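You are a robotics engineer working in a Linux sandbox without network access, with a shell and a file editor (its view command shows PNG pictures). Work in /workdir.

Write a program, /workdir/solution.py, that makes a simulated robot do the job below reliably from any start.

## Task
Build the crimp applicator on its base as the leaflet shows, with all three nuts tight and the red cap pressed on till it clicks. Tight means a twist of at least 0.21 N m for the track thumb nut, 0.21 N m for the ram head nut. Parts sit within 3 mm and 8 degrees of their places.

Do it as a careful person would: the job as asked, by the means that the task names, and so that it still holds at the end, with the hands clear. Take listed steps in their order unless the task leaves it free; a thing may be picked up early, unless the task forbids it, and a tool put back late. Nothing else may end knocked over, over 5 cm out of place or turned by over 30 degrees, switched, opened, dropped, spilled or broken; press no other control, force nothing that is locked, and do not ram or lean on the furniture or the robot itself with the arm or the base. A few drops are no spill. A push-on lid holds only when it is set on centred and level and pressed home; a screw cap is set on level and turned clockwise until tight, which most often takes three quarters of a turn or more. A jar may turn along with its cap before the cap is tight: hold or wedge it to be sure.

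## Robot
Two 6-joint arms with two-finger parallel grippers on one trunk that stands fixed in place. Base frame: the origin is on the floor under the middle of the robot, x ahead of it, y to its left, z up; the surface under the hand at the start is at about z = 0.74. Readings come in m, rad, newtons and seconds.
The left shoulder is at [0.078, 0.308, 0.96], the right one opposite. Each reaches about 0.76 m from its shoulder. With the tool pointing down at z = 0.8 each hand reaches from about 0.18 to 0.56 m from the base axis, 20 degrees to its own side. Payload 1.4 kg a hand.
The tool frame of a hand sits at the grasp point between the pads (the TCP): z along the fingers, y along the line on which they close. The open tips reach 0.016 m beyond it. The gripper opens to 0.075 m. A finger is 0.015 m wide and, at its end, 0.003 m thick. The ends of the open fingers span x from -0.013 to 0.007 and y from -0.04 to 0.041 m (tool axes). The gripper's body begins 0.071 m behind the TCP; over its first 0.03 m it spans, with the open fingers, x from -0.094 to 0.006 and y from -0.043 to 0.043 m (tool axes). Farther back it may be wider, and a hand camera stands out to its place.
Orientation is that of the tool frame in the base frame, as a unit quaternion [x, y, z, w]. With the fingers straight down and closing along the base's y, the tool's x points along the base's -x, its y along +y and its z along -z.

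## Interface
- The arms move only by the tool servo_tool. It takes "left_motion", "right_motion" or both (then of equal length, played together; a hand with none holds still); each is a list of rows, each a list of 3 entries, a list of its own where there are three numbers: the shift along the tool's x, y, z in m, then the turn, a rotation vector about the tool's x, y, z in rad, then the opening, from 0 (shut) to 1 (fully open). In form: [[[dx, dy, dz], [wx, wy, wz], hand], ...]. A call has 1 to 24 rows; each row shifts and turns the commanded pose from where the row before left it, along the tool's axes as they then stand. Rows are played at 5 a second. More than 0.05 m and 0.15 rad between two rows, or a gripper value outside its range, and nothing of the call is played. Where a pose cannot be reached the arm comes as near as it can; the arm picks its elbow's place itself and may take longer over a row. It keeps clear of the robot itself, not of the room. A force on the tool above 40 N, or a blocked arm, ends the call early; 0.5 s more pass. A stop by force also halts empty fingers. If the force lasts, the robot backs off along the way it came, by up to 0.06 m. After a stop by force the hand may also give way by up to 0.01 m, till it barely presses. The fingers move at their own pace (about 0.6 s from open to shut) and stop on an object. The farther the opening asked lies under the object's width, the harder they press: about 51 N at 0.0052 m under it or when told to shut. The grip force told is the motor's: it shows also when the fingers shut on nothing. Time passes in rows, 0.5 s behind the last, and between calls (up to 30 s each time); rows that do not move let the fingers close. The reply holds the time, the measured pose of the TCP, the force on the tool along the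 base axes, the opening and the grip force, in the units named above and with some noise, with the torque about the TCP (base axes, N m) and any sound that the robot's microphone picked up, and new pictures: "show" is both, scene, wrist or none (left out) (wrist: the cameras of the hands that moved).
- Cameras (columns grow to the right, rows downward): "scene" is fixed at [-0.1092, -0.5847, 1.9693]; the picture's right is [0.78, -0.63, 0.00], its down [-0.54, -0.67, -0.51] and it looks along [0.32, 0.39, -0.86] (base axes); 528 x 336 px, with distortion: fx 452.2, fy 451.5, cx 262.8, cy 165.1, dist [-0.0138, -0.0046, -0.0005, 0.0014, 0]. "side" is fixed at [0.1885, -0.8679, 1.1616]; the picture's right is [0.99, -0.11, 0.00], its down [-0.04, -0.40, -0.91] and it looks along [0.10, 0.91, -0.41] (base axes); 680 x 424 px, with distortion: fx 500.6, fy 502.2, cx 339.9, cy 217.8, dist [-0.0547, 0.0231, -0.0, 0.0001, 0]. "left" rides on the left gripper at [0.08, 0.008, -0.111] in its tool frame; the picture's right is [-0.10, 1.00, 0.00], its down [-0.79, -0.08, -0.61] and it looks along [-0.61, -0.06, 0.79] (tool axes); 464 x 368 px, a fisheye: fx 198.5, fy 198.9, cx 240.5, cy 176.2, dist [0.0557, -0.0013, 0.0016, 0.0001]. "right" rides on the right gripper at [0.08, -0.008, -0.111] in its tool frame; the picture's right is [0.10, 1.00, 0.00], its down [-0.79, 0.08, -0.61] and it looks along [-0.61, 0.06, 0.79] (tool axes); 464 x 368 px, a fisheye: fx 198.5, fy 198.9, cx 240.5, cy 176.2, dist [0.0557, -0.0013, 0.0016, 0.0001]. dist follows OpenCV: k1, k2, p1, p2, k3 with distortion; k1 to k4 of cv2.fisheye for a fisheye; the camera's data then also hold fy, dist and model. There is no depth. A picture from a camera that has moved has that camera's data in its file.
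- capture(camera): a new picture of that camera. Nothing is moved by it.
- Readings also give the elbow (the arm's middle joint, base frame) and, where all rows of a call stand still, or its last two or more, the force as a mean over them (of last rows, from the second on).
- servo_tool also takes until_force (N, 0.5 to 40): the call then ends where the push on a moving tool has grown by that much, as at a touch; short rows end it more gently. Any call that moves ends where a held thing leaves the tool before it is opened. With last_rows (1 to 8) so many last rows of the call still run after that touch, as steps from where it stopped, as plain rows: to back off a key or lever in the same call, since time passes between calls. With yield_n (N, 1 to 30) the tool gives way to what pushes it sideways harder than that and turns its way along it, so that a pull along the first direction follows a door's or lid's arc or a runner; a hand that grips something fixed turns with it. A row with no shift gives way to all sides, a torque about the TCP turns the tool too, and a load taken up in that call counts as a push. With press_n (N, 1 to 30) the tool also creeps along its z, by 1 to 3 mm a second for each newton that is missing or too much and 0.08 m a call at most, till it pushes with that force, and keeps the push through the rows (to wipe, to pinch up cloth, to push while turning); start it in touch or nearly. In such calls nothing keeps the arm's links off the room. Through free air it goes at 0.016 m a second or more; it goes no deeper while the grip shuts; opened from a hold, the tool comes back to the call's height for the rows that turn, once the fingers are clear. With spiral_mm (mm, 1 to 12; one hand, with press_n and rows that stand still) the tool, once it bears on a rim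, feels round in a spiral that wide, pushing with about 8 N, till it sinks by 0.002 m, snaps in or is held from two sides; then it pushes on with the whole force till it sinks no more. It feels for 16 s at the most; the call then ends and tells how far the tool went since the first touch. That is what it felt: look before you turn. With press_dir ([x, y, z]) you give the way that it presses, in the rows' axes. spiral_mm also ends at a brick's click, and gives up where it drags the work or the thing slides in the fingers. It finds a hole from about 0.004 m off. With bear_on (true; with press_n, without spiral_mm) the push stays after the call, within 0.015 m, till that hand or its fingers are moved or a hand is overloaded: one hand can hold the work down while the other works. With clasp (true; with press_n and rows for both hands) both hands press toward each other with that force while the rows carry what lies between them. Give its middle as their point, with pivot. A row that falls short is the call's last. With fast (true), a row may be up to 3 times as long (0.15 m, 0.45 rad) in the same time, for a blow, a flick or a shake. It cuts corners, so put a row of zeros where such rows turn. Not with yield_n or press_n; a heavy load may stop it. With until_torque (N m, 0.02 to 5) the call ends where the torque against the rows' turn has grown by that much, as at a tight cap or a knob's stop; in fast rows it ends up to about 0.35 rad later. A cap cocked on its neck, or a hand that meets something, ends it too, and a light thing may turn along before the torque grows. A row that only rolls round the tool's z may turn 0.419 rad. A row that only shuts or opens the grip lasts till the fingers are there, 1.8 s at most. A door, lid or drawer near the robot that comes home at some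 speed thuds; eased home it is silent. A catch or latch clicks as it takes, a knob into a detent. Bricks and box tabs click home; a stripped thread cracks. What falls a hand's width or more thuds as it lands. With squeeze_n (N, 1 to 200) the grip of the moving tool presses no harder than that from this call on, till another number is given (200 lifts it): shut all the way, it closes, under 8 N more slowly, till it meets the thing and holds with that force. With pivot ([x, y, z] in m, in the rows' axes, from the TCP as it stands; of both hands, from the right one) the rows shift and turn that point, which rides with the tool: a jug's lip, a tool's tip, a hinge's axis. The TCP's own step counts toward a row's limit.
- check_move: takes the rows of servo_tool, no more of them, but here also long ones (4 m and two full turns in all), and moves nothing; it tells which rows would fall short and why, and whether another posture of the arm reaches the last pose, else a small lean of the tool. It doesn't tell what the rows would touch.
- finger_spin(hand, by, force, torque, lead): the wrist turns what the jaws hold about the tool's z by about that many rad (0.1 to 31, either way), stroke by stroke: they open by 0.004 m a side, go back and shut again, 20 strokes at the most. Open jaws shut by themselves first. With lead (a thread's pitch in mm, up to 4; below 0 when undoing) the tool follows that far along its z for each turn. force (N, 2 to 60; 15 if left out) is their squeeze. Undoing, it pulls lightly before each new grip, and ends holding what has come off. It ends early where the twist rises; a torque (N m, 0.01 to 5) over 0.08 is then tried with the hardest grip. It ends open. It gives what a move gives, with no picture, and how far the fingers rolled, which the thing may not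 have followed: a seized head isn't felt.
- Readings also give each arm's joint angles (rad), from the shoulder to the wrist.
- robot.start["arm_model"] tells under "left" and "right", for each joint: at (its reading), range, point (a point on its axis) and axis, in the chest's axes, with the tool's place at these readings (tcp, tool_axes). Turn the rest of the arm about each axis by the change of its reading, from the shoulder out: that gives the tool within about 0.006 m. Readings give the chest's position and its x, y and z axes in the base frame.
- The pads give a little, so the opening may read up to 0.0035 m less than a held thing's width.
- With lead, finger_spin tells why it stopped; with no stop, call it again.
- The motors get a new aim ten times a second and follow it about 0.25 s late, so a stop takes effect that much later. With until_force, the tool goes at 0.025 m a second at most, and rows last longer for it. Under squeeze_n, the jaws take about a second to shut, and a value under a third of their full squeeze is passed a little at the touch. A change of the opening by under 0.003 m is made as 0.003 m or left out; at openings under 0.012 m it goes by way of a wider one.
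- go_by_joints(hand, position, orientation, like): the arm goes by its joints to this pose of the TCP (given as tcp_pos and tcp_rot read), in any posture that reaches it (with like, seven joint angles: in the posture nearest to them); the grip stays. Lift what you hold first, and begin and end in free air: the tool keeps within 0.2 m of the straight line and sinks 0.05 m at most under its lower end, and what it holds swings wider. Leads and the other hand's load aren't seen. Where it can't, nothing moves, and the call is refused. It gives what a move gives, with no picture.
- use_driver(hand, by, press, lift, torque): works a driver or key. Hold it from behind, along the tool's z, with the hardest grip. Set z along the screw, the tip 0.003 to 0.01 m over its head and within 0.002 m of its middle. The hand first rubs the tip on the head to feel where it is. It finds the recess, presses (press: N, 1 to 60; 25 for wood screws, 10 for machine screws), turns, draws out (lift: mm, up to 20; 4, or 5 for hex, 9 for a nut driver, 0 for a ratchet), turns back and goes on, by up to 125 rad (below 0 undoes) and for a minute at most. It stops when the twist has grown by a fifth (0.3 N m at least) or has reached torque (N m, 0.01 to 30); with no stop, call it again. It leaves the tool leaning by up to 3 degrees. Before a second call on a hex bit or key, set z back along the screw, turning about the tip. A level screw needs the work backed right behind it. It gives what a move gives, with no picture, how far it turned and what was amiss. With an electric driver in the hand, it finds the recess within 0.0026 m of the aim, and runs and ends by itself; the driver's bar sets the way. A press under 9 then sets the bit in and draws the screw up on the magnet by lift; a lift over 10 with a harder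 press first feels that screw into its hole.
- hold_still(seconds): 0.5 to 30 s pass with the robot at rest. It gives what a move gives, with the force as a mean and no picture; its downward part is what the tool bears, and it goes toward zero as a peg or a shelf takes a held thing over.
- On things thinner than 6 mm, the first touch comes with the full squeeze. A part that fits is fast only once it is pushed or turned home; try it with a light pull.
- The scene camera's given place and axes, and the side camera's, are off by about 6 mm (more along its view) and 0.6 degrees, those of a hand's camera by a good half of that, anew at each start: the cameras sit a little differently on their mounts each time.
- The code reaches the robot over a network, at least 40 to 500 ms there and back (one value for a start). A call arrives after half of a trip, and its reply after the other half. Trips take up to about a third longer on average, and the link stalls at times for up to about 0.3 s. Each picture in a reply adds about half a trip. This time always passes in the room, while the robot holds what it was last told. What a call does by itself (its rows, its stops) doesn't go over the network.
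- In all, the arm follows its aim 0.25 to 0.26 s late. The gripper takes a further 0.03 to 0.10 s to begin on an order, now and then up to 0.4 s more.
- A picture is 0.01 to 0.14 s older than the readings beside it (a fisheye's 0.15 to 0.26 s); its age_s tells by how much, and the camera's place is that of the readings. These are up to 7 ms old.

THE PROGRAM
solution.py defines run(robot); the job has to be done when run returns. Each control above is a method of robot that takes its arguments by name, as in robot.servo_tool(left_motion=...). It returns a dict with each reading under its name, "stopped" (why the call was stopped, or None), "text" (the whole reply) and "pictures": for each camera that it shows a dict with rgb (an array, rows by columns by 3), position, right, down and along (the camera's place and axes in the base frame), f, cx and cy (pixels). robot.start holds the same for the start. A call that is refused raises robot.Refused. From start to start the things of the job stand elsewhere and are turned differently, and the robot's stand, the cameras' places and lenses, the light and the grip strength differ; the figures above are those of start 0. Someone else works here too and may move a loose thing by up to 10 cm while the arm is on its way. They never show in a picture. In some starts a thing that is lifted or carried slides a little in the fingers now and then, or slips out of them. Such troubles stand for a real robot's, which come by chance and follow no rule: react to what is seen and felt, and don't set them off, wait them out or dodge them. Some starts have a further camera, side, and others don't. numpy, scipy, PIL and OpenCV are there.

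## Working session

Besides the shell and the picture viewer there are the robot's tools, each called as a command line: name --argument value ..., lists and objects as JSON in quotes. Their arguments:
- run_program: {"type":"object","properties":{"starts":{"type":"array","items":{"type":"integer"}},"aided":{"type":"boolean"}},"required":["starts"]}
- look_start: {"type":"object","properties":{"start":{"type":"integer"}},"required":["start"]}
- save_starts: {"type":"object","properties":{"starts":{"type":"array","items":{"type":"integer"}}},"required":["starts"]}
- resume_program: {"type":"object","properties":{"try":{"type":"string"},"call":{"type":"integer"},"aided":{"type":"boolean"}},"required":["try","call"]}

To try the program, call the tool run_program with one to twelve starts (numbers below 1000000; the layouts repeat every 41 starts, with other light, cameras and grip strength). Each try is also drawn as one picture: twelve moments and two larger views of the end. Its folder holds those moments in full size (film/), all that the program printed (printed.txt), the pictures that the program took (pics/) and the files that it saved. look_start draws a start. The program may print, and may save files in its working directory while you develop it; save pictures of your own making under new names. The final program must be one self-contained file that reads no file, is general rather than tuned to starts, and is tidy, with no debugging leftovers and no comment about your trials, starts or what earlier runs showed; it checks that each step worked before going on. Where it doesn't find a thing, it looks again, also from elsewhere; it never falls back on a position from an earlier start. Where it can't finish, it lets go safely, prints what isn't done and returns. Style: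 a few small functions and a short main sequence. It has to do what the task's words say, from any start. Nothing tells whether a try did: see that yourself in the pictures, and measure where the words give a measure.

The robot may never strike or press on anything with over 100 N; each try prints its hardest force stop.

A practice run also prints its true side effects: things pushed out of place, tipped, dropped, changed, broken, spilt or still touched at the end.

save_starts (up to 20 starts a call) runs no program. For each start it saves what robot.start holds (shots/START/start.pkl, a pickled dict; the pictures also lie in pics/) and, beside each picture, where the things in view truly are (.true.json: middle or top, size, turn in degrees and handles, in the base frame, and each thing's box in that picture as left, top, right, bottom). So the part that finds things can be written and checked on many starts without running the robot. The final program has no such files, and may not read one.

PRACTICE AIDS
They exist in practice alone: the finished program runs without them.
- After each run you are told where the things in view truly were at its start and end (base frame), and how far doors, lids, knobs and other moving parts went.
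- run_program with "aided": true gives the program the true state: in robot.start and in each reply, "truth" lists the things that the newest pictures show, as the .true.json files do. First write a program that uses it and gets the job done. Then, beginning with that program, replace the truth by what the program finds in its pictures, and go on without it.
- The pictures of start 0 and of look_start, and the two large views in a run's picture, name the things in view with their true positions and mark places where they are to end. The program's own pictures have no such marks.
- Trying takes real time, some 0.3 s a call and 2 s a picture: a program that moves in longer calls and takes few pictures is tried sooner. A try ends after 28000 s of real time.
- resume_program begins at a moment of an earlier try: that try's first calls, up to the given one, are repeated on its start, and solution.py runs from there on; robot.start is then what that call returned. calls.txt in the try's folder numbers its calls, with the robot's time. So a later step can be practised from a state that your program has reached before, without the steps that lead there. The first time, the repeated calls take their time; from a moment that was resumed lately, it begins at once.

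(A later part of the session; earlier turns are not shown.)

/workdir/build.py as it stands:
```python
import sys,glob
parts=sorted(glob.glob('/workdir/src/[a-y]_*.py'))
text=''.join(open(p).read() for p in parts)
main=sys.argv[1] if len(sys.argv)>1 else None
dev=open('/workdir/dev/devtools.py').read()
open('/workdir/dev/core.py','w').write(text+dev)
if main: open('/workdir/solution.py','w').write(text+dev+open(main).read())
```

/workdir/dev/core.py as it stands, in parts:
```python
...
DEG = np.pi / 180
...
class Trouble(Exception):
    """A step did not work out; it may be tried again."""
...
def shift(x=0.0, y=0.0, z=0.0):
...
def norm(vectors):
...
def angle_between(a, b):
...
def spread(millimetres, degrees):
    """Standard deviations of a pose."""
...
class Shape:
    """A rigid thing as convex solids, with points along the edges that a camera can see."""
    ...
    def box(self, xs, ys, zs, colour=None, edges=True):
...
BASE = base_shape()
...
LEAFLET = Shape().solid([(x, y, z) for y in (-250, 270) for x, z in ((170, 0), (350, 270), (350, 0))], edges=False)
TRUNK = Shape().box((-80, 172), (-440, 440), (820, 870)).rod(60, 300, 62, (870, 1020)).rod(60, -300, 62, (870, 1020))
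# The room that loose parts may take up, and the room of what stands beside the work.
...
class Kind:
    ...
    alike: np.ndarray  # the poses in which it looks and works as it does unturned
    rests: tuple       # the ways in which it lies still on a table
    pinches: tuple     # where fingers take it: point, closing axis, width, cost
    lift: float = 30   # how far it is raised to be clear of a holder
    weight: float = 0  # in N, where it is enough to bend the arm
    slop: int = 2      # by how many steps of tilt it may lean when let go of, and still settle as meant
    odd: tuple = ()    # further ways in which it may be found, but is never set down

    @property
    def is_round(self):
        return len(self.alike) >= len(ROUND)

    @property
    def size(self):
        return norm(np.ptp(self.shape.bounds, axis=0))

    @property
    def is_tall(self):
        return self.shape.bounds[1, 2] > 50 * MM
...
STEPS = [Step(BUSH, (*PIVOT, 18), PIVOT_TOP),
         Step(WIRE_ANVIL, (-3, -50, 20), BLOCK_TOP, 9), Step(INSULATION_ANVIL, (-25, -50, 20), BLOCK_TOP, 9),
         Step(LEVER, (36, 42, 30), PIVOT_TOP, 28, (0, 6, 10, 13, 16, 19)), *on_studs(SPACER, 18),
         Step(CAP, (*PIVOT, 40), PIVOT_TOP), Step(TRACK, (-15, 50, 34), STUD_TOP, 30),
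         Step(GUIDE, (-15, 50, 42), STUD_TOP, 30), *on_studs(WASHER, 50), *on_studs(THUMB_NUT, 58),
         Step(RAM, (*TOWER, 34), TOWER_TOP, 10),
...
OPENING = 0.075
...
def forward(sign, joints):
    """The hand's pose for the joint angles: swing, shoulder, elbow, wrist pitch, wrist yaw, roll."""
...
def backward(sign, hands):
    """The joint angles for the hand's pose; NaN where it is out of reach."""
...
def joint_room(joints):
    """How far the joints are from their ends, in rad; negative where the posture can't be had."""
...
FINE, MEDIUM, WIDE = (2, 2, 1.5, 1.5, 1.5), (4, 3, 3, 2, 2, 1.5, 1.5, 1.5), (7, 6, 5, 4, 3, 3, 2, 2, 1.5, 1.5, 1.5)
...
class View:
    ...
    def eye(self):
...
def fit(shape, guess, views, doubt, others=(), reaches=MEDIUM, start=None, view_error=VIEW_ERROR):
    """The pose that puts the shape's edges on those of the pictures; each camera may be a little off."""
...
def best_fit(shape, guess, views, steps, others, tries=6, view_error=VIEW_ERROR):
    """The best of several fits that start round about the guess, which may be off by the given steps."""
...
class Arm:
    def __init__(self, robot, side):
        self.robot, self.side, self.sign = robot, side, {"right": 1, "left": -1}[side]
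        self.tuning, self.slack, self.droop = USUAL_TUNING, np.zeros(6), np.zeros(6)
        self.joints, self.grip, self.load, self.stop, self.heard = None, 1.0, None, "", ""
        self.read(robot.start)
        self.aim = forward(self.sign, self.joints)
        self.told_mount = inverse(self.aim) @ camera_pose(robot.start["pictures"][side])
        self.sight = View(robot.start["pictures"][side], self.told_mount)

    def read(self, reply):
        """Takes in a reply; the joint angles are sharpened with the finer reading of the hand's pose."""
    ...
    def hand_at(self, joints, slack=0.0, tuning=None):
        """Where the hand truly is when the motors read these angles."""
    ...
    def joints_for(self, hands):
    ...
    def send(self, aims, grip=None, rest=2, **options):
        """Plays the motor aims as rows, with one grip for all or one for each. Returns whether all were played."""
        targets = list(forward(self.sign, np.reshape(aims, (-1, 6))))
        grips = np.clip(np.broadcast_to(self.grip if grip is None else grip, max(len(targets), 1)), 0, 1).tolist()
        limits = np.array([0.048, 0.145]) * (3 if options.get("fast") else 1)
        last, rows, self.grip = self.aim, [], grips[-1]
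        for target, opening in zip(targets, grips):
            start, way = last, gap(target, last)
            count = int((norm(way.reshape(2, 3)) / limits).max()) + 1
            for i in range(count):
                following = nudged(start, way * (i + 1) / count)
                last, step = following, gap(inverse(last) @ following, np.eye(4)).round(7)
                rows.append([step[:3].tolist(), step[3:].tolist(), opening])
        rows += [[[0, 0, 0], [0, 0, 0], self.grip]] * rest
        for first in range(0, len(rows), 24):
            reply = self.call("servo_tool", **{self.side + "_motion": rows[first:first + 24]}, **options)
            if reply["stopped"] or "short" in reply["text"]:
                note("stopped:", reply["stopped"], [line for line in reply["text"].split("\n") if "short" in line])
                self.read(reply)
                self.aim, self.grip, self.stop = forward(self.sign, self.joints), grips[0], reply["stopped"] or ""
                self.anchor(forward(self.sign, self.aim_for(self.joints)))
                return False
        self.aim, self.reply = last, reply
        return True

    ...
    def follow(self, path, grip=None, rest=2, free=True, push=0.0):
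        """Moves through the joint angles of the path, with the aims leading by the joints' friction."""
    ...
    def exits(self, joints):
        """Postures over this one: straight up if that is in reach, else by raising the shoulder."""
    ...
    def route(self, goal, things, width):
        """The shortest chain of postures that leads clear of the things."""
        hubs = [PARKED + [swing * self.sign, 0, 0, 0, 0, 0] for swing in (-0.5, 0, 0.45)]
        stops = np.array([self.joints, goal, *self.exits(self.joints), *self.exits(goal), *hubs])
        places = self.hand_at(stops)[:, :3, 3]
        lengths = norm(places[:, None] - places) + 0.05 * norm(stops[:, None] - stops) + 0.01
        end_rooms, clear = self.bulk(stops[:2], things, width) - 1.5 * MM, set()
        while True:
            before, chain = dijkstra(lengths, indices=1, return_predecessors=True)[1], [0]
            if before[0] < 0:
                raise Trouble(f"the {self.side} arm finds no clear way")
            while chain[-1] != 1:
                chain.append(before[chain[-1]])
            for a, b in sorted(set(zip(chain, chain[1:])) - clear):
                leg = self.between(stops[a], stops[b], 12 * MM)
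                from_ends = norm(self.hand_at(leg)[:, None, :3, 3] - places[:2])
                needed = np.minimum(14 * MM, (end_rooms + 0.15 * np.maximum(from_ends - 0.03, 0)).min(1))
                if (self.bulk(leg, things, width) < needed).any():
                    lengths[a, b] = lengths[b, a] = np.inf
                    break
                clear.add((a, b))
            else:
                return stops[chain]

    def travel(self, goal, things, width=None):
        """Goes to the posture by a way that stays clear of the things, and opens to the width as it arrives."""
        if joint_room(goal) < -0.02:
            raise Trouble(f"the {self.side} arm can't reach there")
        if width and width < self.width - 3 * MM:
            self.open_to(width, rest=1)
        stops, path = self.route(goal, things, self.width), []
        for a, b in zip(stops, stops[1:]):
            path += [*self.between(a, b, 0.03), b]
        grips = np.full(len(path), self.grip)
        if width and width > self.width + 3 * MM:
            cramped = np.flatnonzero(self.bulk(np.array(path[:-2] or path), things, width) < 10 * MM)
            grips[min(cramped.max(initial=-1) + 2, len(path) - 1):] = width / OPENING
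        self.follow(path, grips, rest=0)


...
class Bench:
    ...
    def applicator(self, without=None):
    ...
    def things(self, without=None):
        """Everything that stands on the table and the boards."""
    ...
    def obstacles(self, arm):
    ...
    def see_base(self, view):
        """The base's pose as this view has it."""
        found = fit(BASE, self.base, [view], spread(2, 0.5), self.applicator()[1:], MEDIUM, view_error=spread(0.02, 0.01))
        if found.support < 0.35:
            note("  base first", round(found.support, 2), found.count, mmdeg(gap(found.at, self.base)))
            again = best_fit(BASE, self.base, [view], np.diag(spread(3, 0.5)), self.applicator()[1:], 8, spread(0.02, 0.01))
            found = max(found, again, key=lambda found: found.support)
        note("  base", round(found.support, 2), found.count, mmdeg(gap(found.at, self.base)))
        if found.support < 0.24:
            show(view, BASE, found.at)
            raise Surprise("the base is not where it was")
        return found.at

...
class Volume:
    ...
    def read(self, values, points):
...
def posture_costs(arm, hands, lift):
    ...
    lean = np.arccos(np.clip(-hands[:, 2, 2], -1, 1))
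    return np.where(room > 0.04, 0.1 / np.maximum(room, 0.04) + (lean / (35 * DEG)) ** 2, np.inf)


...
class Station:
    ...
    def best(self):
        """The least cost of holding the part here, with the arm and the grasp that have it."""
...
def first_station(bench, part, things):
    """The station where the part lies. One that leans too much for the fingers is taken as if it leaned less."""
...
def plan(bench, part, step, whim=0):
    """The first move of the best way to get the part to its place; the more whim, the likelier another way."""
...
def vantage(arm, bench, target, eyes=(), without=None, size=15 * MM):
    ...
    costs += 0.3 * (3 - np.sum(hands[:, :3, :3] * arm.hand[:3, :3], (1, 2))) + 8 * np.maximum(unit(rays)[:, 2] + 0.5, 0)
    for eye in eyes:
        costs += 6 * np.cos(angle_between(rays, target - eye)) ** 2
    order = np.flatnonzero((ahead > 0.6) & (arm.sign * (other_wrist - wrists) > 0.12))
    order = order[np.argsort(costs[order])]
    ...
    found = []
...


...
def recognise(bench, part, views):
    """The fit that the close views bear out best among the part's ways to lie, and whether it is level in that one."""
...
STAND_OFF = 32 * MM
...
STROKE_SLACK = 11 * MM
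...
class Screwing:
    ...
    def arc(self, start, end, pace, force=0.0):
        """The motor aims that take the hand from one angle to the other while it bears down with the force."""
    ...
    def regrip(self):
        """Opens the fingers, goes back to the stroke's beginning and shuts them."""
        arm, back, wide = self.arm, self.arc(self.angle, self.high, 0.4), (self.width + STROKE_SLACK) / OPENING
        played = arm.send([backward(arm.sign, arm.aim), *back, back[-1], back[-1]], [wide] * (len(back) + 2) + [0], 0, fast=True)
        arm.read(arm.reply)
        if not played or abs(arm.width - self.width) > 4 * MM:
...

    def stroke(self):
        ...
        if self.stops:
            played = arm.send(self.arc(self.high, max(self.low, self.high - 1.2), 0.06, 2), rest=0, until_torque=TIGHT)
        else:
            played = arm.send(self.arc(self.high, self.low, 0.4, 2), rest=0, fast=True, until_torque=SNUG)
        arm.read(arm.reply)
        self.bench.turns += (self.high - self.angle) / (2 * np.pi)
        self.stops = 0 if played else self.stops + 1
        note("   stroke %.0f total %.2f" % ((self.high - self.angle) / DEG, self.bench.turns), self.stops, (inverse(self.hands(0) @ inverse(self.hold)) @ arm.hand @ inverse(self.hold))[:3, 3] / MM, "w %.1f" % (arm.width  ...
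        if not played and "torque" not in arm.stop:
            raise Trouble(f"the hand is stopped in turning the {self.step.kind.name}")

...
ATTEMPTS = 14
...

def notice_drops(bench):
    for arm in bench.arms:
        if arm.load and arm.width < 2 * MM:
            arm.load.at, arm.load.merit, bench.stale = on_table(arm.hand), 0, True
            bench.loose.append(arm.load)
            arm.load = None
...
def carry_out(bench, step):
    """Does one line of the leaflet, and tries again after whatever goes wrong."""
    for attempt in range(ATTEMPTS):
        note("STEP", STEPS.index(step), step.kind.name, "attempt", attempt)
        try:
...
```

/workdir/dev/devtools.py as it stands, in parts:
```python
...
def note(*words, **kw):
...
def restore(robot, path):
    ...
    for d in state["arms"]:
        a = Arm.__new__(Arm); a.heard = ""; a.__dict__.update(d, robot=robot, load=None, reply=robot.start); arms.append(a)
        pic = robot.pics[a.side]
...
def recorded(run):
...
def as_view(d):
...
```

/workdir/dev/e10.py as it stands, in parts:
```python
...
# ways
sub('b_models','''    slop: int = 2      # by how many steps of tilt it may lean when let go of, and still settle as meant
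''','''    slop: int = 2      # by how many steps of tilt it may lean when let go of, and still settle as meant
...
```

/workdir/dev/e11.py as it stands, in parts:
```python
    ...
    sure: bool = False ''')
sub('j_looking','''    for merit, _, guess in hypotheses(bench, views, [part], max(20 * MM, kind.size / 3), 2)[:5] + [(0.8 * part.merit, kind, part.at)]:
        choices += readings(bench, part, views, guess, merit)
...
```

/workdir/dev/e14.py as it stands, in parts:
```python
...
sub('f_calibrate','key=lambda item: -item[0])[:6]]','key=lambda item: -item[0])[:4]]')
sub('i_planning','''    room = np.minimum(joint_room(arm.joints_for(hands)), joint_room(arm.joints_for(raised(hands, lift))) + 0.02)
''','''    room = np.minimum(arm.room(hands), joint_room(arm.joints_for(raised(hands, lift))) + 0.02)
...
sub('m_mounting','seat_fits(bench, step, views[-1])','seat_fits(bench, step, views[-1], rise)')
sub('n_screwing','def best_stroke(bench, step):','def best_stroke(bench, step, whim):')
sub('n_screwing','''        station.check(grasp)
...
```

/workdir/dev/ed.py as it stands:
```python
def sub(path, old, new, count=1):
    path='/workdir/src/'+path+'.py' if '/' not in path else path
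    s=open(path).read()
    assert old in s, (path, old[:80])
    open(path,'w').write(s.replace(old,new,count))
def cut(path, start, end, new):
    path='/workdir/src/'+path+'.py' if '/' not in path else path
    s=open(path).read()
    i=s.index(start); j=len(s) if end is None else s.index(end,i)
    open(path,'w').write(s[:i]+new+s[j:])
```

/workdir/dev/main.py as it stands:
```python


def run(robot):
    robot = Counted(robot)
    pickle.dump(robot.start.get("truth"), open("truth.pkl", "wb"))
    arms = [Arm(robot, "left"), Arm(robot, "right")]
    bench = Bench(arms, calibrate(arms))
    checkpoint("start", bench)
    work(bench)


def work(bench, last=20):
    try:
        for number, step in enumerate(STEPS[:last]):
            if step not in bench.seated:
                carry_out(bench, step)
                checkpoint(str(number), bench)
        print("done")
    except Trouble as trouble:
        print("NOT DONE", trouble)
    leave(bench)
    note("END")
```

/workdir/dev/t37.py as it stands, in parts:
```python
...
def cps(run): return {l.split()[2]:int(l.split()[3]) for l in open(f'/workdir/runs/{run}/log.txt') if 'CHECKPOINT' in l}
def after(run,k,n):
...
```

View /workdir/v/a.png

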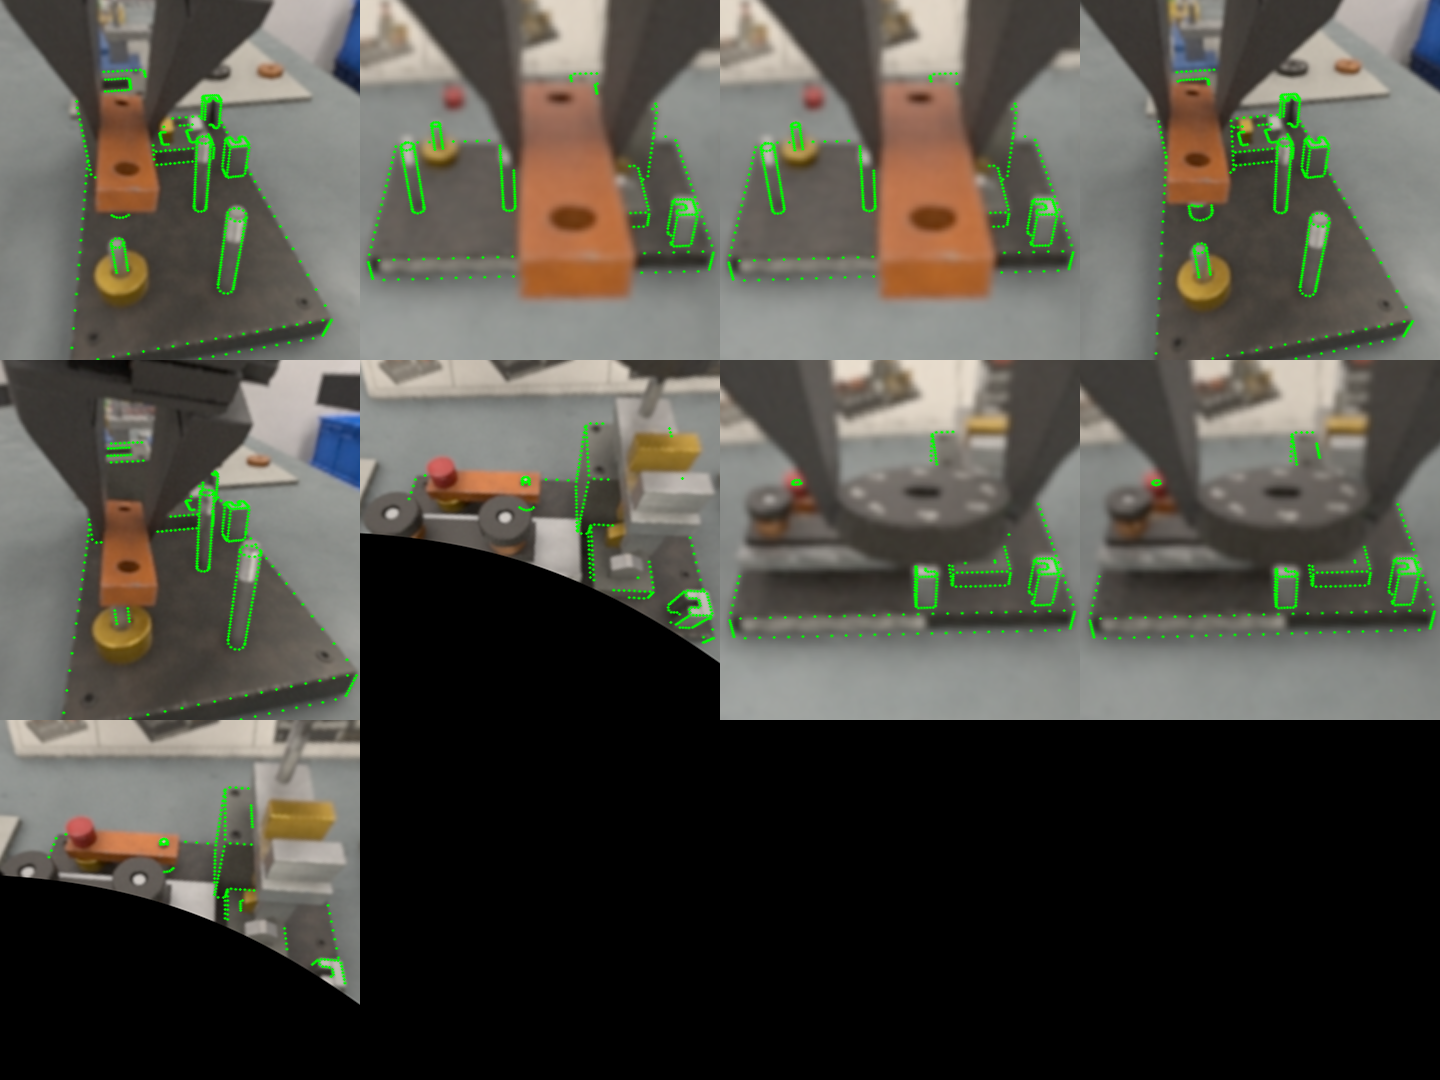

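```bash
cd /workdir; cat > dev/e16.py <<'E'
from ed import *
sub('b_models','TRUNK = Shape().box((-80, 172), (-440, 440), (820, 870))','TRUNK = Shape().box((-80, 172), (-440, 440), (700, 870))')
sub('e_arm','''        self.read(robot.start)
''','''        self.trail, self.setbacks = [], []  # the stops of its last journey; poses from which things went wrong
        self.read(robot.start)
''')
sub('e_arm','''    @property
    def hand(self):
''','''    def wariness(self, hands):
        """What it costs to hold the hand again as it was held when things went wrong."""
        return sum(2.0 * (norm((hands - bad)[:, :2, 3]) < 0.045) * (norm((hands - bad)[:, :3, :3].reshape(-1, 9)) < 0.3) for bad in self.setbacks)

    @property
    def hand(self):
''')
sub('e_arm','''        last, rows, self.grip = self.aim, [], grips[-1]
''','''        last, rows, self.grip, self.stop = self.aim, [], grips[-1], ""
''')
sub('e_arm','''*self.exits(self.joints), *self.exits(goal), *hubs])''','''*self.exits(self.joints), *self.exits(goal), *hubs, *self.trail])''')
sub('e_arm','''        if joint_room(goal) < -0.02:
            raise Trouble(f"the {self.side} arm can't reach there")
''','''        if joint_room(goal) < -0.02:
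            raise Trouble(f"the {self.side} arm can't reach there")
        self.errand = self.hand_at(goal)
''')
sub('e_arm','''        self.follow(path, grips, rest=0)''','''        self.trail = stops
        self.follow(path, grips, rest=0)''')
sub('e_arm','''        self.aim = forward(self.sign, self.joints)
        self.told''','''        self.aim = self.errand = forward(self.sign, self.joints)
        self.told''')
sub('i_planning','''(lean / (35 * DEG)) ** 2, np.inf)''','''(lean / (35 * DEG)) ** 2 + arm.wariness(hands), np.inf)''')
sub('j_looking','''    for eye in eyes:
        costs += 6 * np.cos(angle_between(rays, target - eye)) ** 2
''','''    costs += arm.wariness(hands) + sum(6 * np.cos(angle_between(rays, target - eye)) ** 2 for eye in eyes)
''')
sub('n_screwing','''        arm, back, wide = self.arm, self.arc(self.angle, self.high, 0.4), (self.width + STROKE_SLACK) / OPENING
        played = arm.send([backward(arm.sign, arm.aim), *back, back[-1], back[-1]], [wide] * (len(back) + 2) + [0], 0, fast=True)
''','''        arm, wide = self.arm, (self.width + STROKE_SLACK) / OPENING
        for _ in range(3):
            back = self.arc(self.angle, self.high, 0.4)
            played = arm.send([backward(arm.sign, arm.aim), *back, back[-1], back[-1]], [wide] * (len(back) + 2) + [0], 0, fast=True)
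            if played or arm.stop:
                break
''')
sub('n_screwing','''            played = arm.send(self.arc(self.high, max''','''            arm.send(self.arc(self.high, max''')
sub('n_screwing','''            played = arm.send(self.arc(self.high, self.low''','''            arm.send(self.arc(self.high, self.low''')
sub('n_screwing','self.stops = 0 if played else self.stops + 1','self.stops = self.stops + 1 if arm.stop else 0')
sub('n_screwing','if not played and "torque" not in arm.stop','if arm.stop and "torque" not in arm.stop')
cut('g_bench','        found = fit(BASE, self.base, [view], spread(2, 0.5)','        note("  base", round','''        others, error = self.applicator()[1:], spread(0.02, 0.01)
        found = fit(BASE, self.base, [view], spread(2, 0.5), others, view_error=error)
        if found.support < 0.35:
            slid = fit(BASE, self.base, [view], spread(3, 0.5), others, MEDIUM, view.slid(BASE, self.base, 11, others, (0,)), error)
            again = best_fit(BASE, self.base, [view], np.diag(spread(3, 0.5)), others, 8, error)
            note("  base first", round(found.support, 2), round(slid.support, 2), round(again.support, 2))
            found = max(found, slid, again, key=lambda found: found.support)
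''')
sub('p_job','''    for attempt in range(ATTEMPTS):
        note("STEP"''','''    for arm in bench.arms:
        arm.setbacks = []
    for attempt in range(ATTEMPTS):
        note("STEP"''')
sub('p_job','''            notice_drops(bench)
''','''            for arm in bench.arms:
                arm.setbacks.append(arm.errand)
            notice_drops(bench)
''')
sub('/workdir/dev/devtools.py','a.heard = "";','a.heard = ""; a.trail, a.setbacks, a.errand = [], [], np.eye(4);')
E
cd dev; python e16.py; cd ..; python build.py dev/main.py; cd dev; cat > t60.py <<'E'
from t37 import *
run='048_start34'; R=recorded(run); c=cps(run)
for k,name in ((2,'feed lever'),(15,'wire dial')):
    bench=restore(Rb,f'/workdir/runs/{run}/cp_{k}.pkl')
    rs=[d for d in R if c[str(k)]<d['call']<=c[str(k+1)] and d['load']]
    for d in rs[1:6]:
        v=as_view(d); kind=[s.kind for s in STEPS if s.kind.name==d['load'][0]][0]
        v.riders.append((kind.shape,d['hand']@d['load'][1]))
        bench.see_base(v)
run='048_start7'; bench=restore(Rb,f'/workdir/runs/{run}/cp_0.pkl'); step=STEPS[1]; part=[p for p in bench.loose if p.kind is step.kind][0]
views=[as_view(d) for d in after(run,0,2)]
f,level=recognise(bench,part,views); part.at,part.level=f.at,level
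print(first_station(bench, part, bench.things(part))[1].best())
for i in range(4):
    t=time.time(); m=plan(bench,part,step); arm=m.arm; h=part.at@m.hold; print(time.time()-t,h[:3,3],h[:3,2])
    print(len(arm.route(arm.joints_for(h@shift(z=-STAND_OFF)),bench.obstacles(arm),0.03)))
    arm.setbacks.append(h@shift(z=-STAND_OFF))
E
OMP_NUM_THREADS=1 python t60.py
```

```text
   1   base first 0.1 0.33 0.15
   1   base 0.33 541 [ 4.58 -3.21  1.14 -0.18 -0.19  0.  ]
   1   base 0.35 380 [ 0.97  0.69  0.95 -0.16 -0.49  0.33]
   1   base first 0.35 0.34 0.35
   1   base 0.35 378 [ 1.13  0.73  0.59 -0.18 -0.52  0.38]
   1   base first 0.14 0.32 0.29
   1   base 0.32 549 [ 4.85 -2.15  0.72 -0.06 -0.41  0.04]
   2   base first 0.12 0.3 0.28
   2   base 0.3 421 [ 3.58 -2.16  0.92 -0.53 -0.29  0.11]
   2   base first 0.22 0.39 0.23
   2   base 0.39 243 [ 3.38 -2.35  0.7   0.28 -0.12  0.21]
   2   base 0.36 307 [ 1.64 -0.44  0.74 -0.18 -0.43  0.21]
   2   base 0.35 306 [ 1.72 -0.4   0.67 -0.12 -0.42  0.31]
   2   base 0.39 164 [1.49 0.38 0.1  0.29 0.09 0.18]
   3   choices 12 [(1.46, 0.44, 0.72, 'L', 90), (1.43, 0.42, 0.73, 'L', 89), (1.3, 0.43, 0.71, 'f', 90), (1.28, 0.42, 0.73, 'f', 89)]
(np.float64(0.13221395015716553), np.int64(1), np.int64(108))
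   5 plan wire anvil share 0.0 lean 0 17.7 [('right', 0, 2, 90.0, 0, [0.4, -0.22, 0.76], [0.0, 1.0, 0.0]), ('right', 0, 2, 37.5, 0, [0.38, 0.0, 0.74], [0.0, 0.0, 1.0]), ('right', 1, 0, -37.5, 0, [0.53, -0.08, 0.76], [0.0, 0.0, 1.0])]
1.7529215812683105 [ 0.32 -0.2   0.76] [ 0. -0. -1.]
2
   6 plan wire anvil share 0.0 lean 0 18.1 [('right', 0, 2, 75.0, 0, [0.38, 0.01, 0.75], [0.0, 1.0, 0.0]), ('right', 0, 2, 37.5, 0, [0.38, 0.0, 0.74], [0.0, 0.0, 1.0]), ('right', 1, 0, -37.5, 0, [0.53, -0.08, 0.76], [0.0, 0.0, 1.0])]
1.477754831314087 [ 0.32 -0.19  0.76] [ 0.23 -0.13 -0.97]
2
   8 plan wire anvil share 0.0 lean 0 18.1 [('right', 0, 2, 105.0, 0, [0.39, -0.2, 0.76], [0.0, 1.0, 0.0]), ('right', 0, 2, 37.5, 0, [0.38, 0.0, 0.74], [0.0, 0.0, 1.0]), ('right', 1, 0, -37.5, 0, [0.53, -0.08, 0.76], [0.0, 0.0, 1.0])]
1.8057026863098145 [ 0.33 -0.2   0.76] [-0.22  0.12 -0.97]
2
  10 plan wire anvil share 0.0 lean 0 19.5 [('right', 0, 2, 120.0, 0, [0.39, -0.2, 0.76], [0.0, 1.0, 0.0]), ('right', 0, 2, 37.5, 0, [0.38, 0.0, 0.74], [0.0, 0.0, 1.0]), ('right', 1, 0, -37.5, 0, [0.53, -0.08, 0.76], [0.0, 0.0, 1.0])]
1.9049100875854492 [ 0.33 -0.2   0.76] [-0.44  0.24 -0.87]
2
```

run_program --starts '[7,25,27,41,42,44,46,47]' --aided true

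```text
start 7: the program ran to its end; ended at 1764 s after 844 calls; force stops 0; side effects: none; picture: runs/049_start7/film.png
truly, at the start (base frame, m): applicator base middle [0.535, -0.03, 0.778], turned -90.0 degrees; track spacer middle [0.385, 0.21, 0.756], turned -90.0 degrees; drag washer middle [0.5, 0.286, 0.752], turned 61.0 degrees; track spacer middle [0.385, 0.15, 0.756], turned -90.0 degrees; drag washer middle [0.348, 0.119, 0.749], turned 108.0 degrees; feed track middle [0.39, 0.305, 0.753], turned -90.0 degrees; strip guide middle [0.46, 0.305, 0.752], turned -90.0 degrees; pivot bush middle [0.638, 0.059, 0.746], turned 3.0 degrees; feed lever middle [0.52, 0.387, 0.752], turned 138.0 degrees; applicator ram middle [0.536, -0.225, 0.8], turned -90.0 degrees; wire anvil middle [0.332, -0.2, 0.749], turned -29.0 degrees; wire crimper middle [0.577, -0.315, 0.779], turned -90.0 degrees; insulation anvil middle [0.368, -0.426, 0.761], turned -171.0 degrees; insulation crimper middle [0.577, -0.385, 0.779], turned -90.0 degrees; wire dial middle [0.437, -0.3, 0.753], turned 4.0 degrees; insulation dial middle [0.339, -0.285, 0.75], turned 178.0 degrees
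truly, at the end (base frame, m): applicator base middle [0.535, -0.03, 0.778], turned -90.0 degrees; track spacer middle [0.52, -0.011, 0.766], turned -42.0 degrees; drag washer middle [0.52, 0.05, 0.794], turned -154.0 degrees; track spacer middle [0.52, 0.05, 0.766], turned -127.0 degrees; drag washer middle [0.52, -0.01, 0.794], turned -67.0 degrees; feed track middle [0.52, 0.01, 0.779], turned -90.0 degrees; strip guide middle [0.52, 0.021, 0.786], turned 90.0 degrees; pivot bush middle [0.571, 0.04, 0.764], turned -9.0 degrees; feed lever middle [0.571, 0.013, 0.775], turned -90.0 degrees; applicator ram middle [0.54, -0.08, 0.824], turned -90.0 degrees; wire anvil middle [0.532, -0.08, 0.773], turned 90.0 degrees; wire crimper middle [0.531, -0.08, 0.826], turned -90.0 degrees; insulation anvil middle [0.51, -0.08, 0.773], turned -90.0 degrees; insulation crimper middle [0.509, -0.079, 0.826], turned -91.0 degrees; wire dial middle [0.566, -0.079, 0.847], turned 59.0 degrees; insulation dial middle [0.566, -0.079, 0.857], turned 122.0 degrees
feed lever: the left arm can't reach there
done

start 25: the program ran to its end; ended at 1752 s after 770 calls; force stops 0; side effects: none; picture: runs/049_start25/film.png
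truly, at the start (base frame, m): applicator base middle [0.535, -0.08, 0.778], turned -90.0 degrees; track spacer middle [0.336, 0.236, 0.748], turned 87.0 degrees; drag washer middle [0.461, 0.142, 0.752], turned 37.0 degrees; track spacer middle [0.565, 0.169, 0.756], turned 178.0 degrees; drag washer middle [0.573, 0.065, 0.749], turned 68.0 degrees; feed track middle [0.39, 0.255, 0.753], turned -90.0 degrees; strip guide middle [0.46, 0.255, 0.752], turned -90.0 degrees; pivot bush middle [0.63, -0.028, 0.746], turned 13.0 degrees; feed lever middle [0.541, 0.274, 0.753], turned 26.0 degrees; applicator ram middle [0.536, -0.275, 0.8], turned -90.0 degrees; wire anvil middle [0.477, -0.336, 0.761], turned -90.0 degrees; wire crimper middle [0.577, -0.365, 0.779], turned -90.0 degrees; insulation anvil middle [0.379, -0.467, 0.761], turned 81.0 degrees; insulation crimper middle [0.577, -0.435, 0.779], turned -90.0 degrees; wire dial middle [0.354, -0.342, 0.753], turned -63.0 degrees; insulation dial middle [0.502, -0.22, 0.75], turned 56.0 degrees
truly, at the end (base frame, m): applicator base middle [0.535, -0.08, 0.778], turned -90.0 degrees; track spacer middle [0.52, -0.001, 0.766], turned -62.0 degrees; drag washer middle [0.52, 0.0, 0.794], turned -8.0 degrees; track spacer middle [0.52, -0.06, 0.766], turned 124.0 degrees; drag washer middle [0.52, -0.06, 0.794], turned 104.0 degrees; feed track middle [0.519, -0.04, 0.779], turned -90.0 degrees; strip guide middle [0.519, -0.029, 0.786], turned -90.0 degrees; pivot bush middle [0.572, -0.01, 0.764], turned 68.0 degrees; feed lever middle [0.572, -0.037, 0.775], turned -90.0 degrees; applicator ram middle [0.539, -0.13, 0.824], turned -90.0 degrees; wire anvil middle [0.532, -0.13, 0.773], turned -90.0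 degrees; wire crimper middle [0.531, -0.13, 0.826], turned -91.0 degrees; insulation anvil middle [0.51, -0.13, 0.773], turned -89.0 degrees; insulation crimper middle [0.509, -0.13, 0.826], turned -89.0 degrees; wire dial middle [0.565, -0.13, 0.847], turned -121.0 degrees; insulation dial middle [0.566, -0.129, 0.857], turned -45.0 degrees
feed track: the fingers missed their hold
done

start 27: the program ran to its end; ended at 2023 s after 840 calls; force stops 0; side effects: none; picture: runs/049_start27/film.png
truly, at the start (base frame, m): applicator base middle [0.429, -0.018, 0.778], turned -90.0 degrees; track spacer middle [0.241, 0.305, 0.752], turned -172.0 degrees; drag washer middle [0.372, 0.203, 0.752], turned 101.0 degrees; track spacer middle [0.277, 0.111, 0.752], turned 0.0 degrees; drag washer middle [0.378, 0.128, 0.752], turned -85.0 degrees; feed track middle [0.29, 0.305, 0.753], turned -90.0 degrees; strip guide middle [0.36, 0.305, 0.752], turned -90.0 degrees; pivot bush middle [0.477, 0.21, 0.754], turned -90.0 degrees; feed lever middle [0.447, 0.346, 0.753], turned -154.0 degrees; applicator ram middle [0.364, -0.257, 0.77], turned -93.0 degrees; wire anvil middle [0.223, -0.248, 0.744], turned 78.0 degrees; wire crimper middle [0.477, -0.315, 0.779], turned -90.0 degrees; insulation anvil middle [0.437, -0.405, 0.761], turned -119.0 degrees; insulation crimper middle [0.477, -0.385, 0.779], turned -90.0 degrees; wire dial middle [0.261, -0.216, 0.753], turned 113.0 degrees; insulation dial middle [0.397, -0.199, 0.753], turned 33.0 degrees
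truly, at the end (base frame, m): applicator base middle [0.429, -0.018, 0.778], turned -90.0 degrees; track spacer middle [0.413, 0.062, 0.766], turned 36.0 degrees; drag washer middle [0.414, 0.002, 0.794], turned -40.0 degrees; track spacer middle [0.414, 0.002, 0.766], turned 28.0 degrees; drag washer middle [0.413, 0.062, 0.794], turned 109.0 degrees; feed track middle [0.413, 0.021, 0.779], turned -90.0 degrees; strip guide middle [0.414, 0.032, 0.786], turned 90.0 degrees; pivot bush middle [0.464, 0.052, 0.764], turned 59.0 degrees; feed lever middle [0.465, 0.026, 0.775], turned -89.0 degrees; applicator ram middle [0.434, -0.068, 0.824], turned -90.0 degrees; wire anvil middle [0.426, -0.068, 0.773], turned -90.0 degrees; wire crimper middle [0.426, -0.067, 0.827], turned 89.0 degrees; insulation anvil middle [0.404, -0.069, 0.773], turned 90.0 degrees; insulation crimper middle [0.404, -0.067, 0.827], turned -90.0 degrees; wire dial middle [0.461, -0.067, 0.847], turned 7.0 degrees; insulation dial middle [0.461, -0.067, 0.857], turned 70.0 degrees
wire anvil: the right arm can't reach there
wire anvil: the fingers missed their hold
wire anvil: the fingers missed their hold
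done

start 41: the program ran to its end; ended at 1895 s after 858 calls; force stops 0; side effects: none; picture: runs/049_start41/film.png
truly, at the start (base frame, m): applicator base middle [0.435, 0.02, 0.778], turned -90.0 degrees; track spacer middle [0.285, 0.26, 0.756], turned -90.0 degrees; drag washer middle [0.361, 0.272, 0.752], turned 148.0 degrees; track spacer middle [0.355, 0.213, 0.756], turned -45.0 degrees; drag washer middle [0.251, 0.209, 0.752], turned 81.0 degrees; feed track middle [0.266, 0.334, 0.753], turned 31.0 degrees; strip guide middle [0.36, 0.355, 0.752], turned -90.0 degrees; pivot bush middle [0.477, 0.26, 0.754], turned -90.0 degrees; feed lever middle [0.431, 0.416, 0.753], turned -139.0 degrees; applicator ram middle [0.387, -0.196, 0.761], turned -66.0 degrees; wire anvil middle [0.429, -0.166, 0.761], turned -96.0 degrees; wire crimper middle [0.477, -0.265, 0.779], turned -90.0 degrees; insulation anvil middle [0.252, -0.327, 0.761], turned -137.0 degrees; insulation crimper middle [0.477, -0.335, 0.779], turned -90.0 degrees; wire dial middle [0.293, -0.138, 0.753], turned -130.0 degrees; insulation dial middle [0.26, -0.205, 0.753], turned 51.0 degrees
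truly, at the end (base frame, m): applicator base middle [0.435, 0.02, 0.778], turned -90.0 degrees; drag washer middle [0.419, 0.04, 0.794], turned 26.0 degrees; track spacer middle [0.419, 0.1, 0.766], turned 29.0 degrees; drag washer middle [0.42, 0.1, 0.794], turned -149.0 degrees; feed track middle [0.419, 0.06, 0.779], turned -90.0 degrees; strip guide middle [0.42, 0.071, 0.786], turned 90.0 degrees; pivot bush middle [0.47, 0.09, 0.764], turned -96.0 degrees; feed lever middle [0.471, 0.063, 0.775], turned -90.0 degrees; applicator ram middle [0.44, -0.03, 0.824], turned -90.0 degrees; wire anvil middle [0.432, -0.03, 0.773], turned -90.0 degrees; wire crimper middle [0.431, -0.03, 0.827], turned -89.0 degrees; insulation anvil middle [0.41, -0.03, 0.773], turned -90.0 degrees; insulation crimper middle [0.41, -0.03, 0.827], turned 90.0 degrees; wire dial middle [0.466, -0.03, 0.847], turned 124.0 degrees; insulation dial middle [0.466, -0.03, 0.857], turned -55.0 degrees; finger guard middle [0.387, -0.03, 0.793], turned 90.0 degrees
wire anvil: the wire anvil is not where it was
insulation crimper: the right arm was stopped
head nut: the right arm was stopped
done

start 42: the program ran to its end; ended at 2067 s after 774 calls; force stops 0; side effects: none; picture: runs/049_start42/film.png
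truly, at the start (base frame, m): applicator base middle [0.485, 0.07, 0.778], turned -90.0 degrees; track spacer middle [0.335, 0.31, 0.756], turned -90.0 degrees; drag washer middle [0.395, 0.31, 0.752], turned -90.0 degrees; track spacer middle [0.377, 0.21, 0.752], turned 23.0 degrees; drag washer middle [0.484, 0.23, 0.752], turned -103.0 degrees; feed track middle [0.34, 0.405, 0.753], turned -90.0 degrees; strip guide middle [0.41, 0.405, 0.752], turned -90.0 degrees; pivot bush middle [0.58, 0.181, 0.746], turned -12.0 degrees; feed lever middle [0.499, 0.382, 0.753], turned -4.0 degrees; applicator ram middle [0.308, -0.067, 0.758], turned -26.0 degrees; wire anvil middle [0.493, -0.191, 0.761], turned -22.0 degrees; wire crimper middle [0.527, -0.215, 0.779], turned -90.0 degrees; insulation anvil middle [0.281, -0.304, 0.753], turned -89.0 degrees; insulation crimper middle [0.527, -0.285, 0.779], turned -90.0 degrees; wire dial middle [0.337, -0.194, 0.753], turned 39.0 degrees; insulation dial middle [0.409, -0.175, 0.753], turned 119.0 degrees
truly, at the end (base frame, m): applicator base middle [0.485, 0.07, 0.778], turned -90.0 degrees; track spacer middle [0.47, 0.15, 0.766], turned -24.0 degrees; drag washer middle [0.47, 0.151, 0.794], turned -95.0 degrees; track spacer middle [0.47, 0.09, 0.766], turned 118.0 degrees; drag washer middle [0.469, 0.091, 0.794], turned -103.0 degrees; feed track middle [0.469, 0.11, 0.779], turned -90.0 degrees; strip guide middle [0.47, 0.12, 0.786], turned 90.0 degrees; pivot bush middle [0.52, 0.14, 0.764], turned -18.0 degrees; feed lever middle [0.52, 0.114, 0.775], turned -90.0 degrees; applicator ram middle [0.49, 0.021, 0.824], turned -92.0 degrees; wire anvil middle [0.482, 0.02, 0.773], turned -90.0 degrees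; wire crimper middle [0.482, 0.021, 0.827], turned -91.0 degrees; insulation anvil middle [0.46, 0.02, 0.773], turned -90.0 degrees; insulation crimper middle [0.46, 0.022, 0.827], turned -92.0 degrees; wire dial middle [0.516, 0.02, 0.847], turned 121.0 degrees; insulation dial middle [0.517, 0.021, 0.857], turned -172.0 degrees
feed lever: the feed lever is not under the hand
feed lever: the feed lever is not where it was
ram: the ram does not go in
done

start 44: the program ran to its end; ended at 1792 s after 774 calls; force stops 0; side effects: none; picture: runs/049_start44/film.png
truly, at the start (base frame, m): applicator base middle [0.485, -0.03, 0.778], turned -90.0 degrees; track spacer middle [0.313, 0.197, 0.756], turned 60.0 degrees; drag washer middle [0.403, 0.211, 0.752], turned -87.0 degrees; track spacer middle [0.461, 0.393, 0.752], turned -59.0 degrees; drag washer middle [0.327, 0.118, 0.752], turned 35.0 degrees; feed track middle [0.343, 0.302, 0.753], turned -87.0 degrees; strip guide middle [0.413, 0.306, 0.752], turned -87.0 degrees; pivot bush middle [0.631, 0.026, 0.746], turned -115.0 degrees; feed lever middle [0.515, 0.251, 0.753], turned 11.0 degrees; applicator ram middle [0.486, -0.225, 0.8], turned -90.0 degrees; wire anvil middle [0.425, -0.295, 0.761], turned -31.0 degrees; wire crimper middle [0.527, -0.315, 0.779], turned -90.0 degrees; insulation anvil middle [0.308, -0.342, 0.761], turned -99.0 degrees; insulation crimper middle [0.527, -0.385, 0.779], turned -90.0 degrees; wire dial middle [0.304, -0.253, 0.753], turned 156.0 degrees; insulation dial middle [0.413, -0.221, 0.753], turned 80.0 degrees
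truly, at the end (base frame, m): applicator base middle [0.485, -0.03, 0.778], turned -90.0 degrees; track spacer middle [0.47, 0.05, 0.766], turned -62.0 degrees; drag washer middle [0.469, -0.01, 0.794], turned 67.0 degrees; track spacer middle [0.47, -0.01, 0.766], turned -172.0 degrees; drag washer middle [0.47, 0.05, 0.794], turned 60.0 degrees; feed track middle [0.469, 0.01, 0.779], turned -90.0 degrees; strip guide middle [0.47, 0.021, 0.786], turned -90.0 degrees; pivot bush middle [0.521, 0.04, 0.764], turned -115.0 degrees; feed lever middle [0.52, 0.014, 0.775], turned -90.0 degrees; applicator ram middle [0.49, -0.079, 0.824], turned -91.0 degrees; wire anvil middle [0.482, -0.08, 0.773], turned -90.0 degrees; wire crimper middle [0.482, -0.079, 0.827], turned 89.0 degrees; insulation anvil middle [0.46, -0.08, 0.773], turned 90.0 degrees; insulation crimper middle [0.46, -0.079, 0.827], turned -91.0 degrees; wire dial middle [0.517, -0.079, 0.847], turned 70.0 degrees; insulation dial middle [0.517, -0.079, 0.857], turned 57.0 degrees
thumb nut: the thumb nut has moved
done

start 46: the program ran to its end; ended at 1904 s after 790 calls; force stops 0; side effects: none; picture: runs/049_start46/film.png
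truly, at the start (base frame, m): applicator base middle [0.485, 0.02, 0.778], turned -90.0 degrees; track spacer middle [0.291, 0.277, 0.752], turned 177.0 degrees; drag washer middle [0.412, 0.24, 0.752], turned -87.0 degrees; track spacer middle [0.481, 0.174, 0.756], turned -116.0 degrees; drag washer middle [0.296, 0.215, 0.75], turned 35.0 degrees; feed track middle [0.34, 0.355, 0.753], turned -90.0 degrees; strip guide middle [0.41, 0.355, 0.752], turned -90.0 degrees; pivot bush middle [0.625, 0.127, 0.746], turned 76.0 degrees; feed lever middle [0.47, 0.356, 0.753], turned -90.0 degrees; applicator ram middle [0.486, -0.175, 0.8], turned -90.0 degrees; wire anvil middle [0.487, -0.228, 0.761], turned 49.0 degrees; wire crimper middle [0.527, -0.265, 0.779], turned -90.0 degrees; insulation anvil middle [0.44, -0.387, 0.761], turned -87.0 degrees; insulation crimper middle [0.527, -0.335, 0.779], turned -90.0 degrees; wire dial middle [0.358, -0.174, 0.753], turned -145.0 degrees; insulation dial middle [0.427, -0.229, 0.753], turned -159.0 degrees
truly, at the end (base frame, m): applicator base middle [0.485, 0.02, 0.778], turned -90.0 degrees; drag washer middle [0.47, 0.1, 0.794], turned -128.0 degrees; track spacer middle [0.469, 0.1, 0.766], turned -117.0 degrees; drag washer middle [0.47, 0.04, 0.794], turned -96.0 degrees; feed track middle [0.469, 0.059, 0.779], turned -90.0 degrees; strip guide middle [0.47, 0.071, 0.786], turned 90.0 degrees; pivot bush middle [0.521, 0.089, 0.764], turned 52.0 degrees; feed lever middle [0.521, 0.064, 0.775], turned -90.0 degrees; applicator ram middle [0.49, -0.029, 0.824], turned -91.0 degrees; wire anvil middle [0.482, -0.03, 0.773], turned 90.0 degrees; wire crimper middle [0.481, -0.029, 0.827], turned -91.0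 degrees; insulation anvil middle [0.46, -0.03, 0.773], turned 90.0 degrees; insulation crimper middle [0.459, -0.029, 0.826], turned -91.0 degrees; wire dial middle [0.516, -0.03, 0.847], turned 132.0 degrees; insulation dial middle [0.516, -0.029, 0.857], turned -76.0 degrees; finger guard middle [0.436, -0.03, 0.793], turned 90.0 degrees
insulation anvil: the right arm can't reach there
wire dial: the wire dial is not where it was
done

start 47: the program ran to its end; ended at 2026 s after 810 calls; force stops 0; side effects: none; picture: runs/049_start47/film.png
truly, at the start (base frame, m): applicator base middle [0.485, 0.12, 0.778], turned -90.0 degrees; track spacer middle [0.279, 0.367, 0.75], turned 87.0 degrees; drag washer middle [0.394, 0.359, 0.752], turned -89.0 degrees; track spacer middle [0.497, 0.294, 0.756], turned -83.0 degrees; drag washer middle [0.395, 0.299, 0.752], turned -89.0 degrees; feed track middle [0.337, 0.452, 0.753], turned -89.0 degrees; strip guide middle [0.407, 0.454, 0.752], turned -89.0 degrees; pivot bush middle [0.619, 0.211, 0.746], turned -93.0 degrees; feed lever middle [0.496, 0.527, 0.753], turned -151.0 degrees; applicator ram middle [0.486, -0.075, 0.8], turned -90.0 degrees; wire anvil middle [0.402, -0.086, 0.761], turned 18.0 degrees; wire crimper middle [0.527, -0.165, 0.779], turned -90.0 degrees; insulation anvil middle [0.306, -0.266, 0.761], turned 5.0 degrees; insulation crimper middle [0.527, -0.235, 0.779], turned -90.0 degrees; wire dial middle [0.399, -0.028, 0.753], turned 146.0 degrees; insulation dial middle [0.413, -0.134, 0.753], turned 28.0 degrees
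truly, at the end (base frame, m): applicator base middle [0.485, 0.12, 0.778], turned -90.0 degrees; track spacer middle [0.279, 0.367, 0.75], turned 87.0 degrees; drag washer middle [0.394, 0.359, 0.752], turned -89.0 degrees; track spacer middle [0.497, 0.294, 0.756], turned -83.0 degrees; drag washer middle [0.395, 0.299, 0.752], turned -89.0 degrees; feed track middle [0.337, 0.452, 0.753], turned -89.0 degrees; strip guide middle [0.407, 0.454, 0.752], turned -89.0 degrees; pivot bush middle [0.52, 0.19, 0.764], turned -109.0 degrees; feed lever middle [0.496, 0.527, 0.753], turned -151.0 degrees; applicator ram middle [0.486, -0.075, 0.8], turned -90.0 degrees; wire anvil middle [0.482, 0.07, 0.773], turned 91.0 degrees; wire crimper middle [0.527, -0.165, 0.779], turned -90.0 degrees; insulation anvil middle [0.464, 0.072, 0.781], turned -100.0 degrees; insulation crimper middle [0.527, -0.235, 0.779], turned -90.0 degrees; wire dial middle [0.399, -0.028, 0.753], turned 146.0 degrees; insulation dial middle [0.413, -0.134, 0.753], turned 28.0 degrees
insulation anvil: the part met something hard
insulation anvil: the insulation anvil is not where it was
insulation anvil: the insulation anvil is not where it was
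insulation anvil: the insulation anvil is not where it was
insulation anvil: the fingers missed their hold
insulation anvil: the right arm can't go straight there
insulation anvil: the fingers missed their hold
insulation anvil: the insulation anvil is not where it was
insulation anvil: the insulation anvil is not where it was
insulation anvil: the insulation anvil is not where it was
insulation anvil: the insulation anvil is not where it was
insulation anvil: the insulation anvil is not where it was
insulation anvil: the insulation anvil is not where it was
insulation anvil: the insulation anvil is not where it was
NOT DONE gave up on the insulation anvil
```

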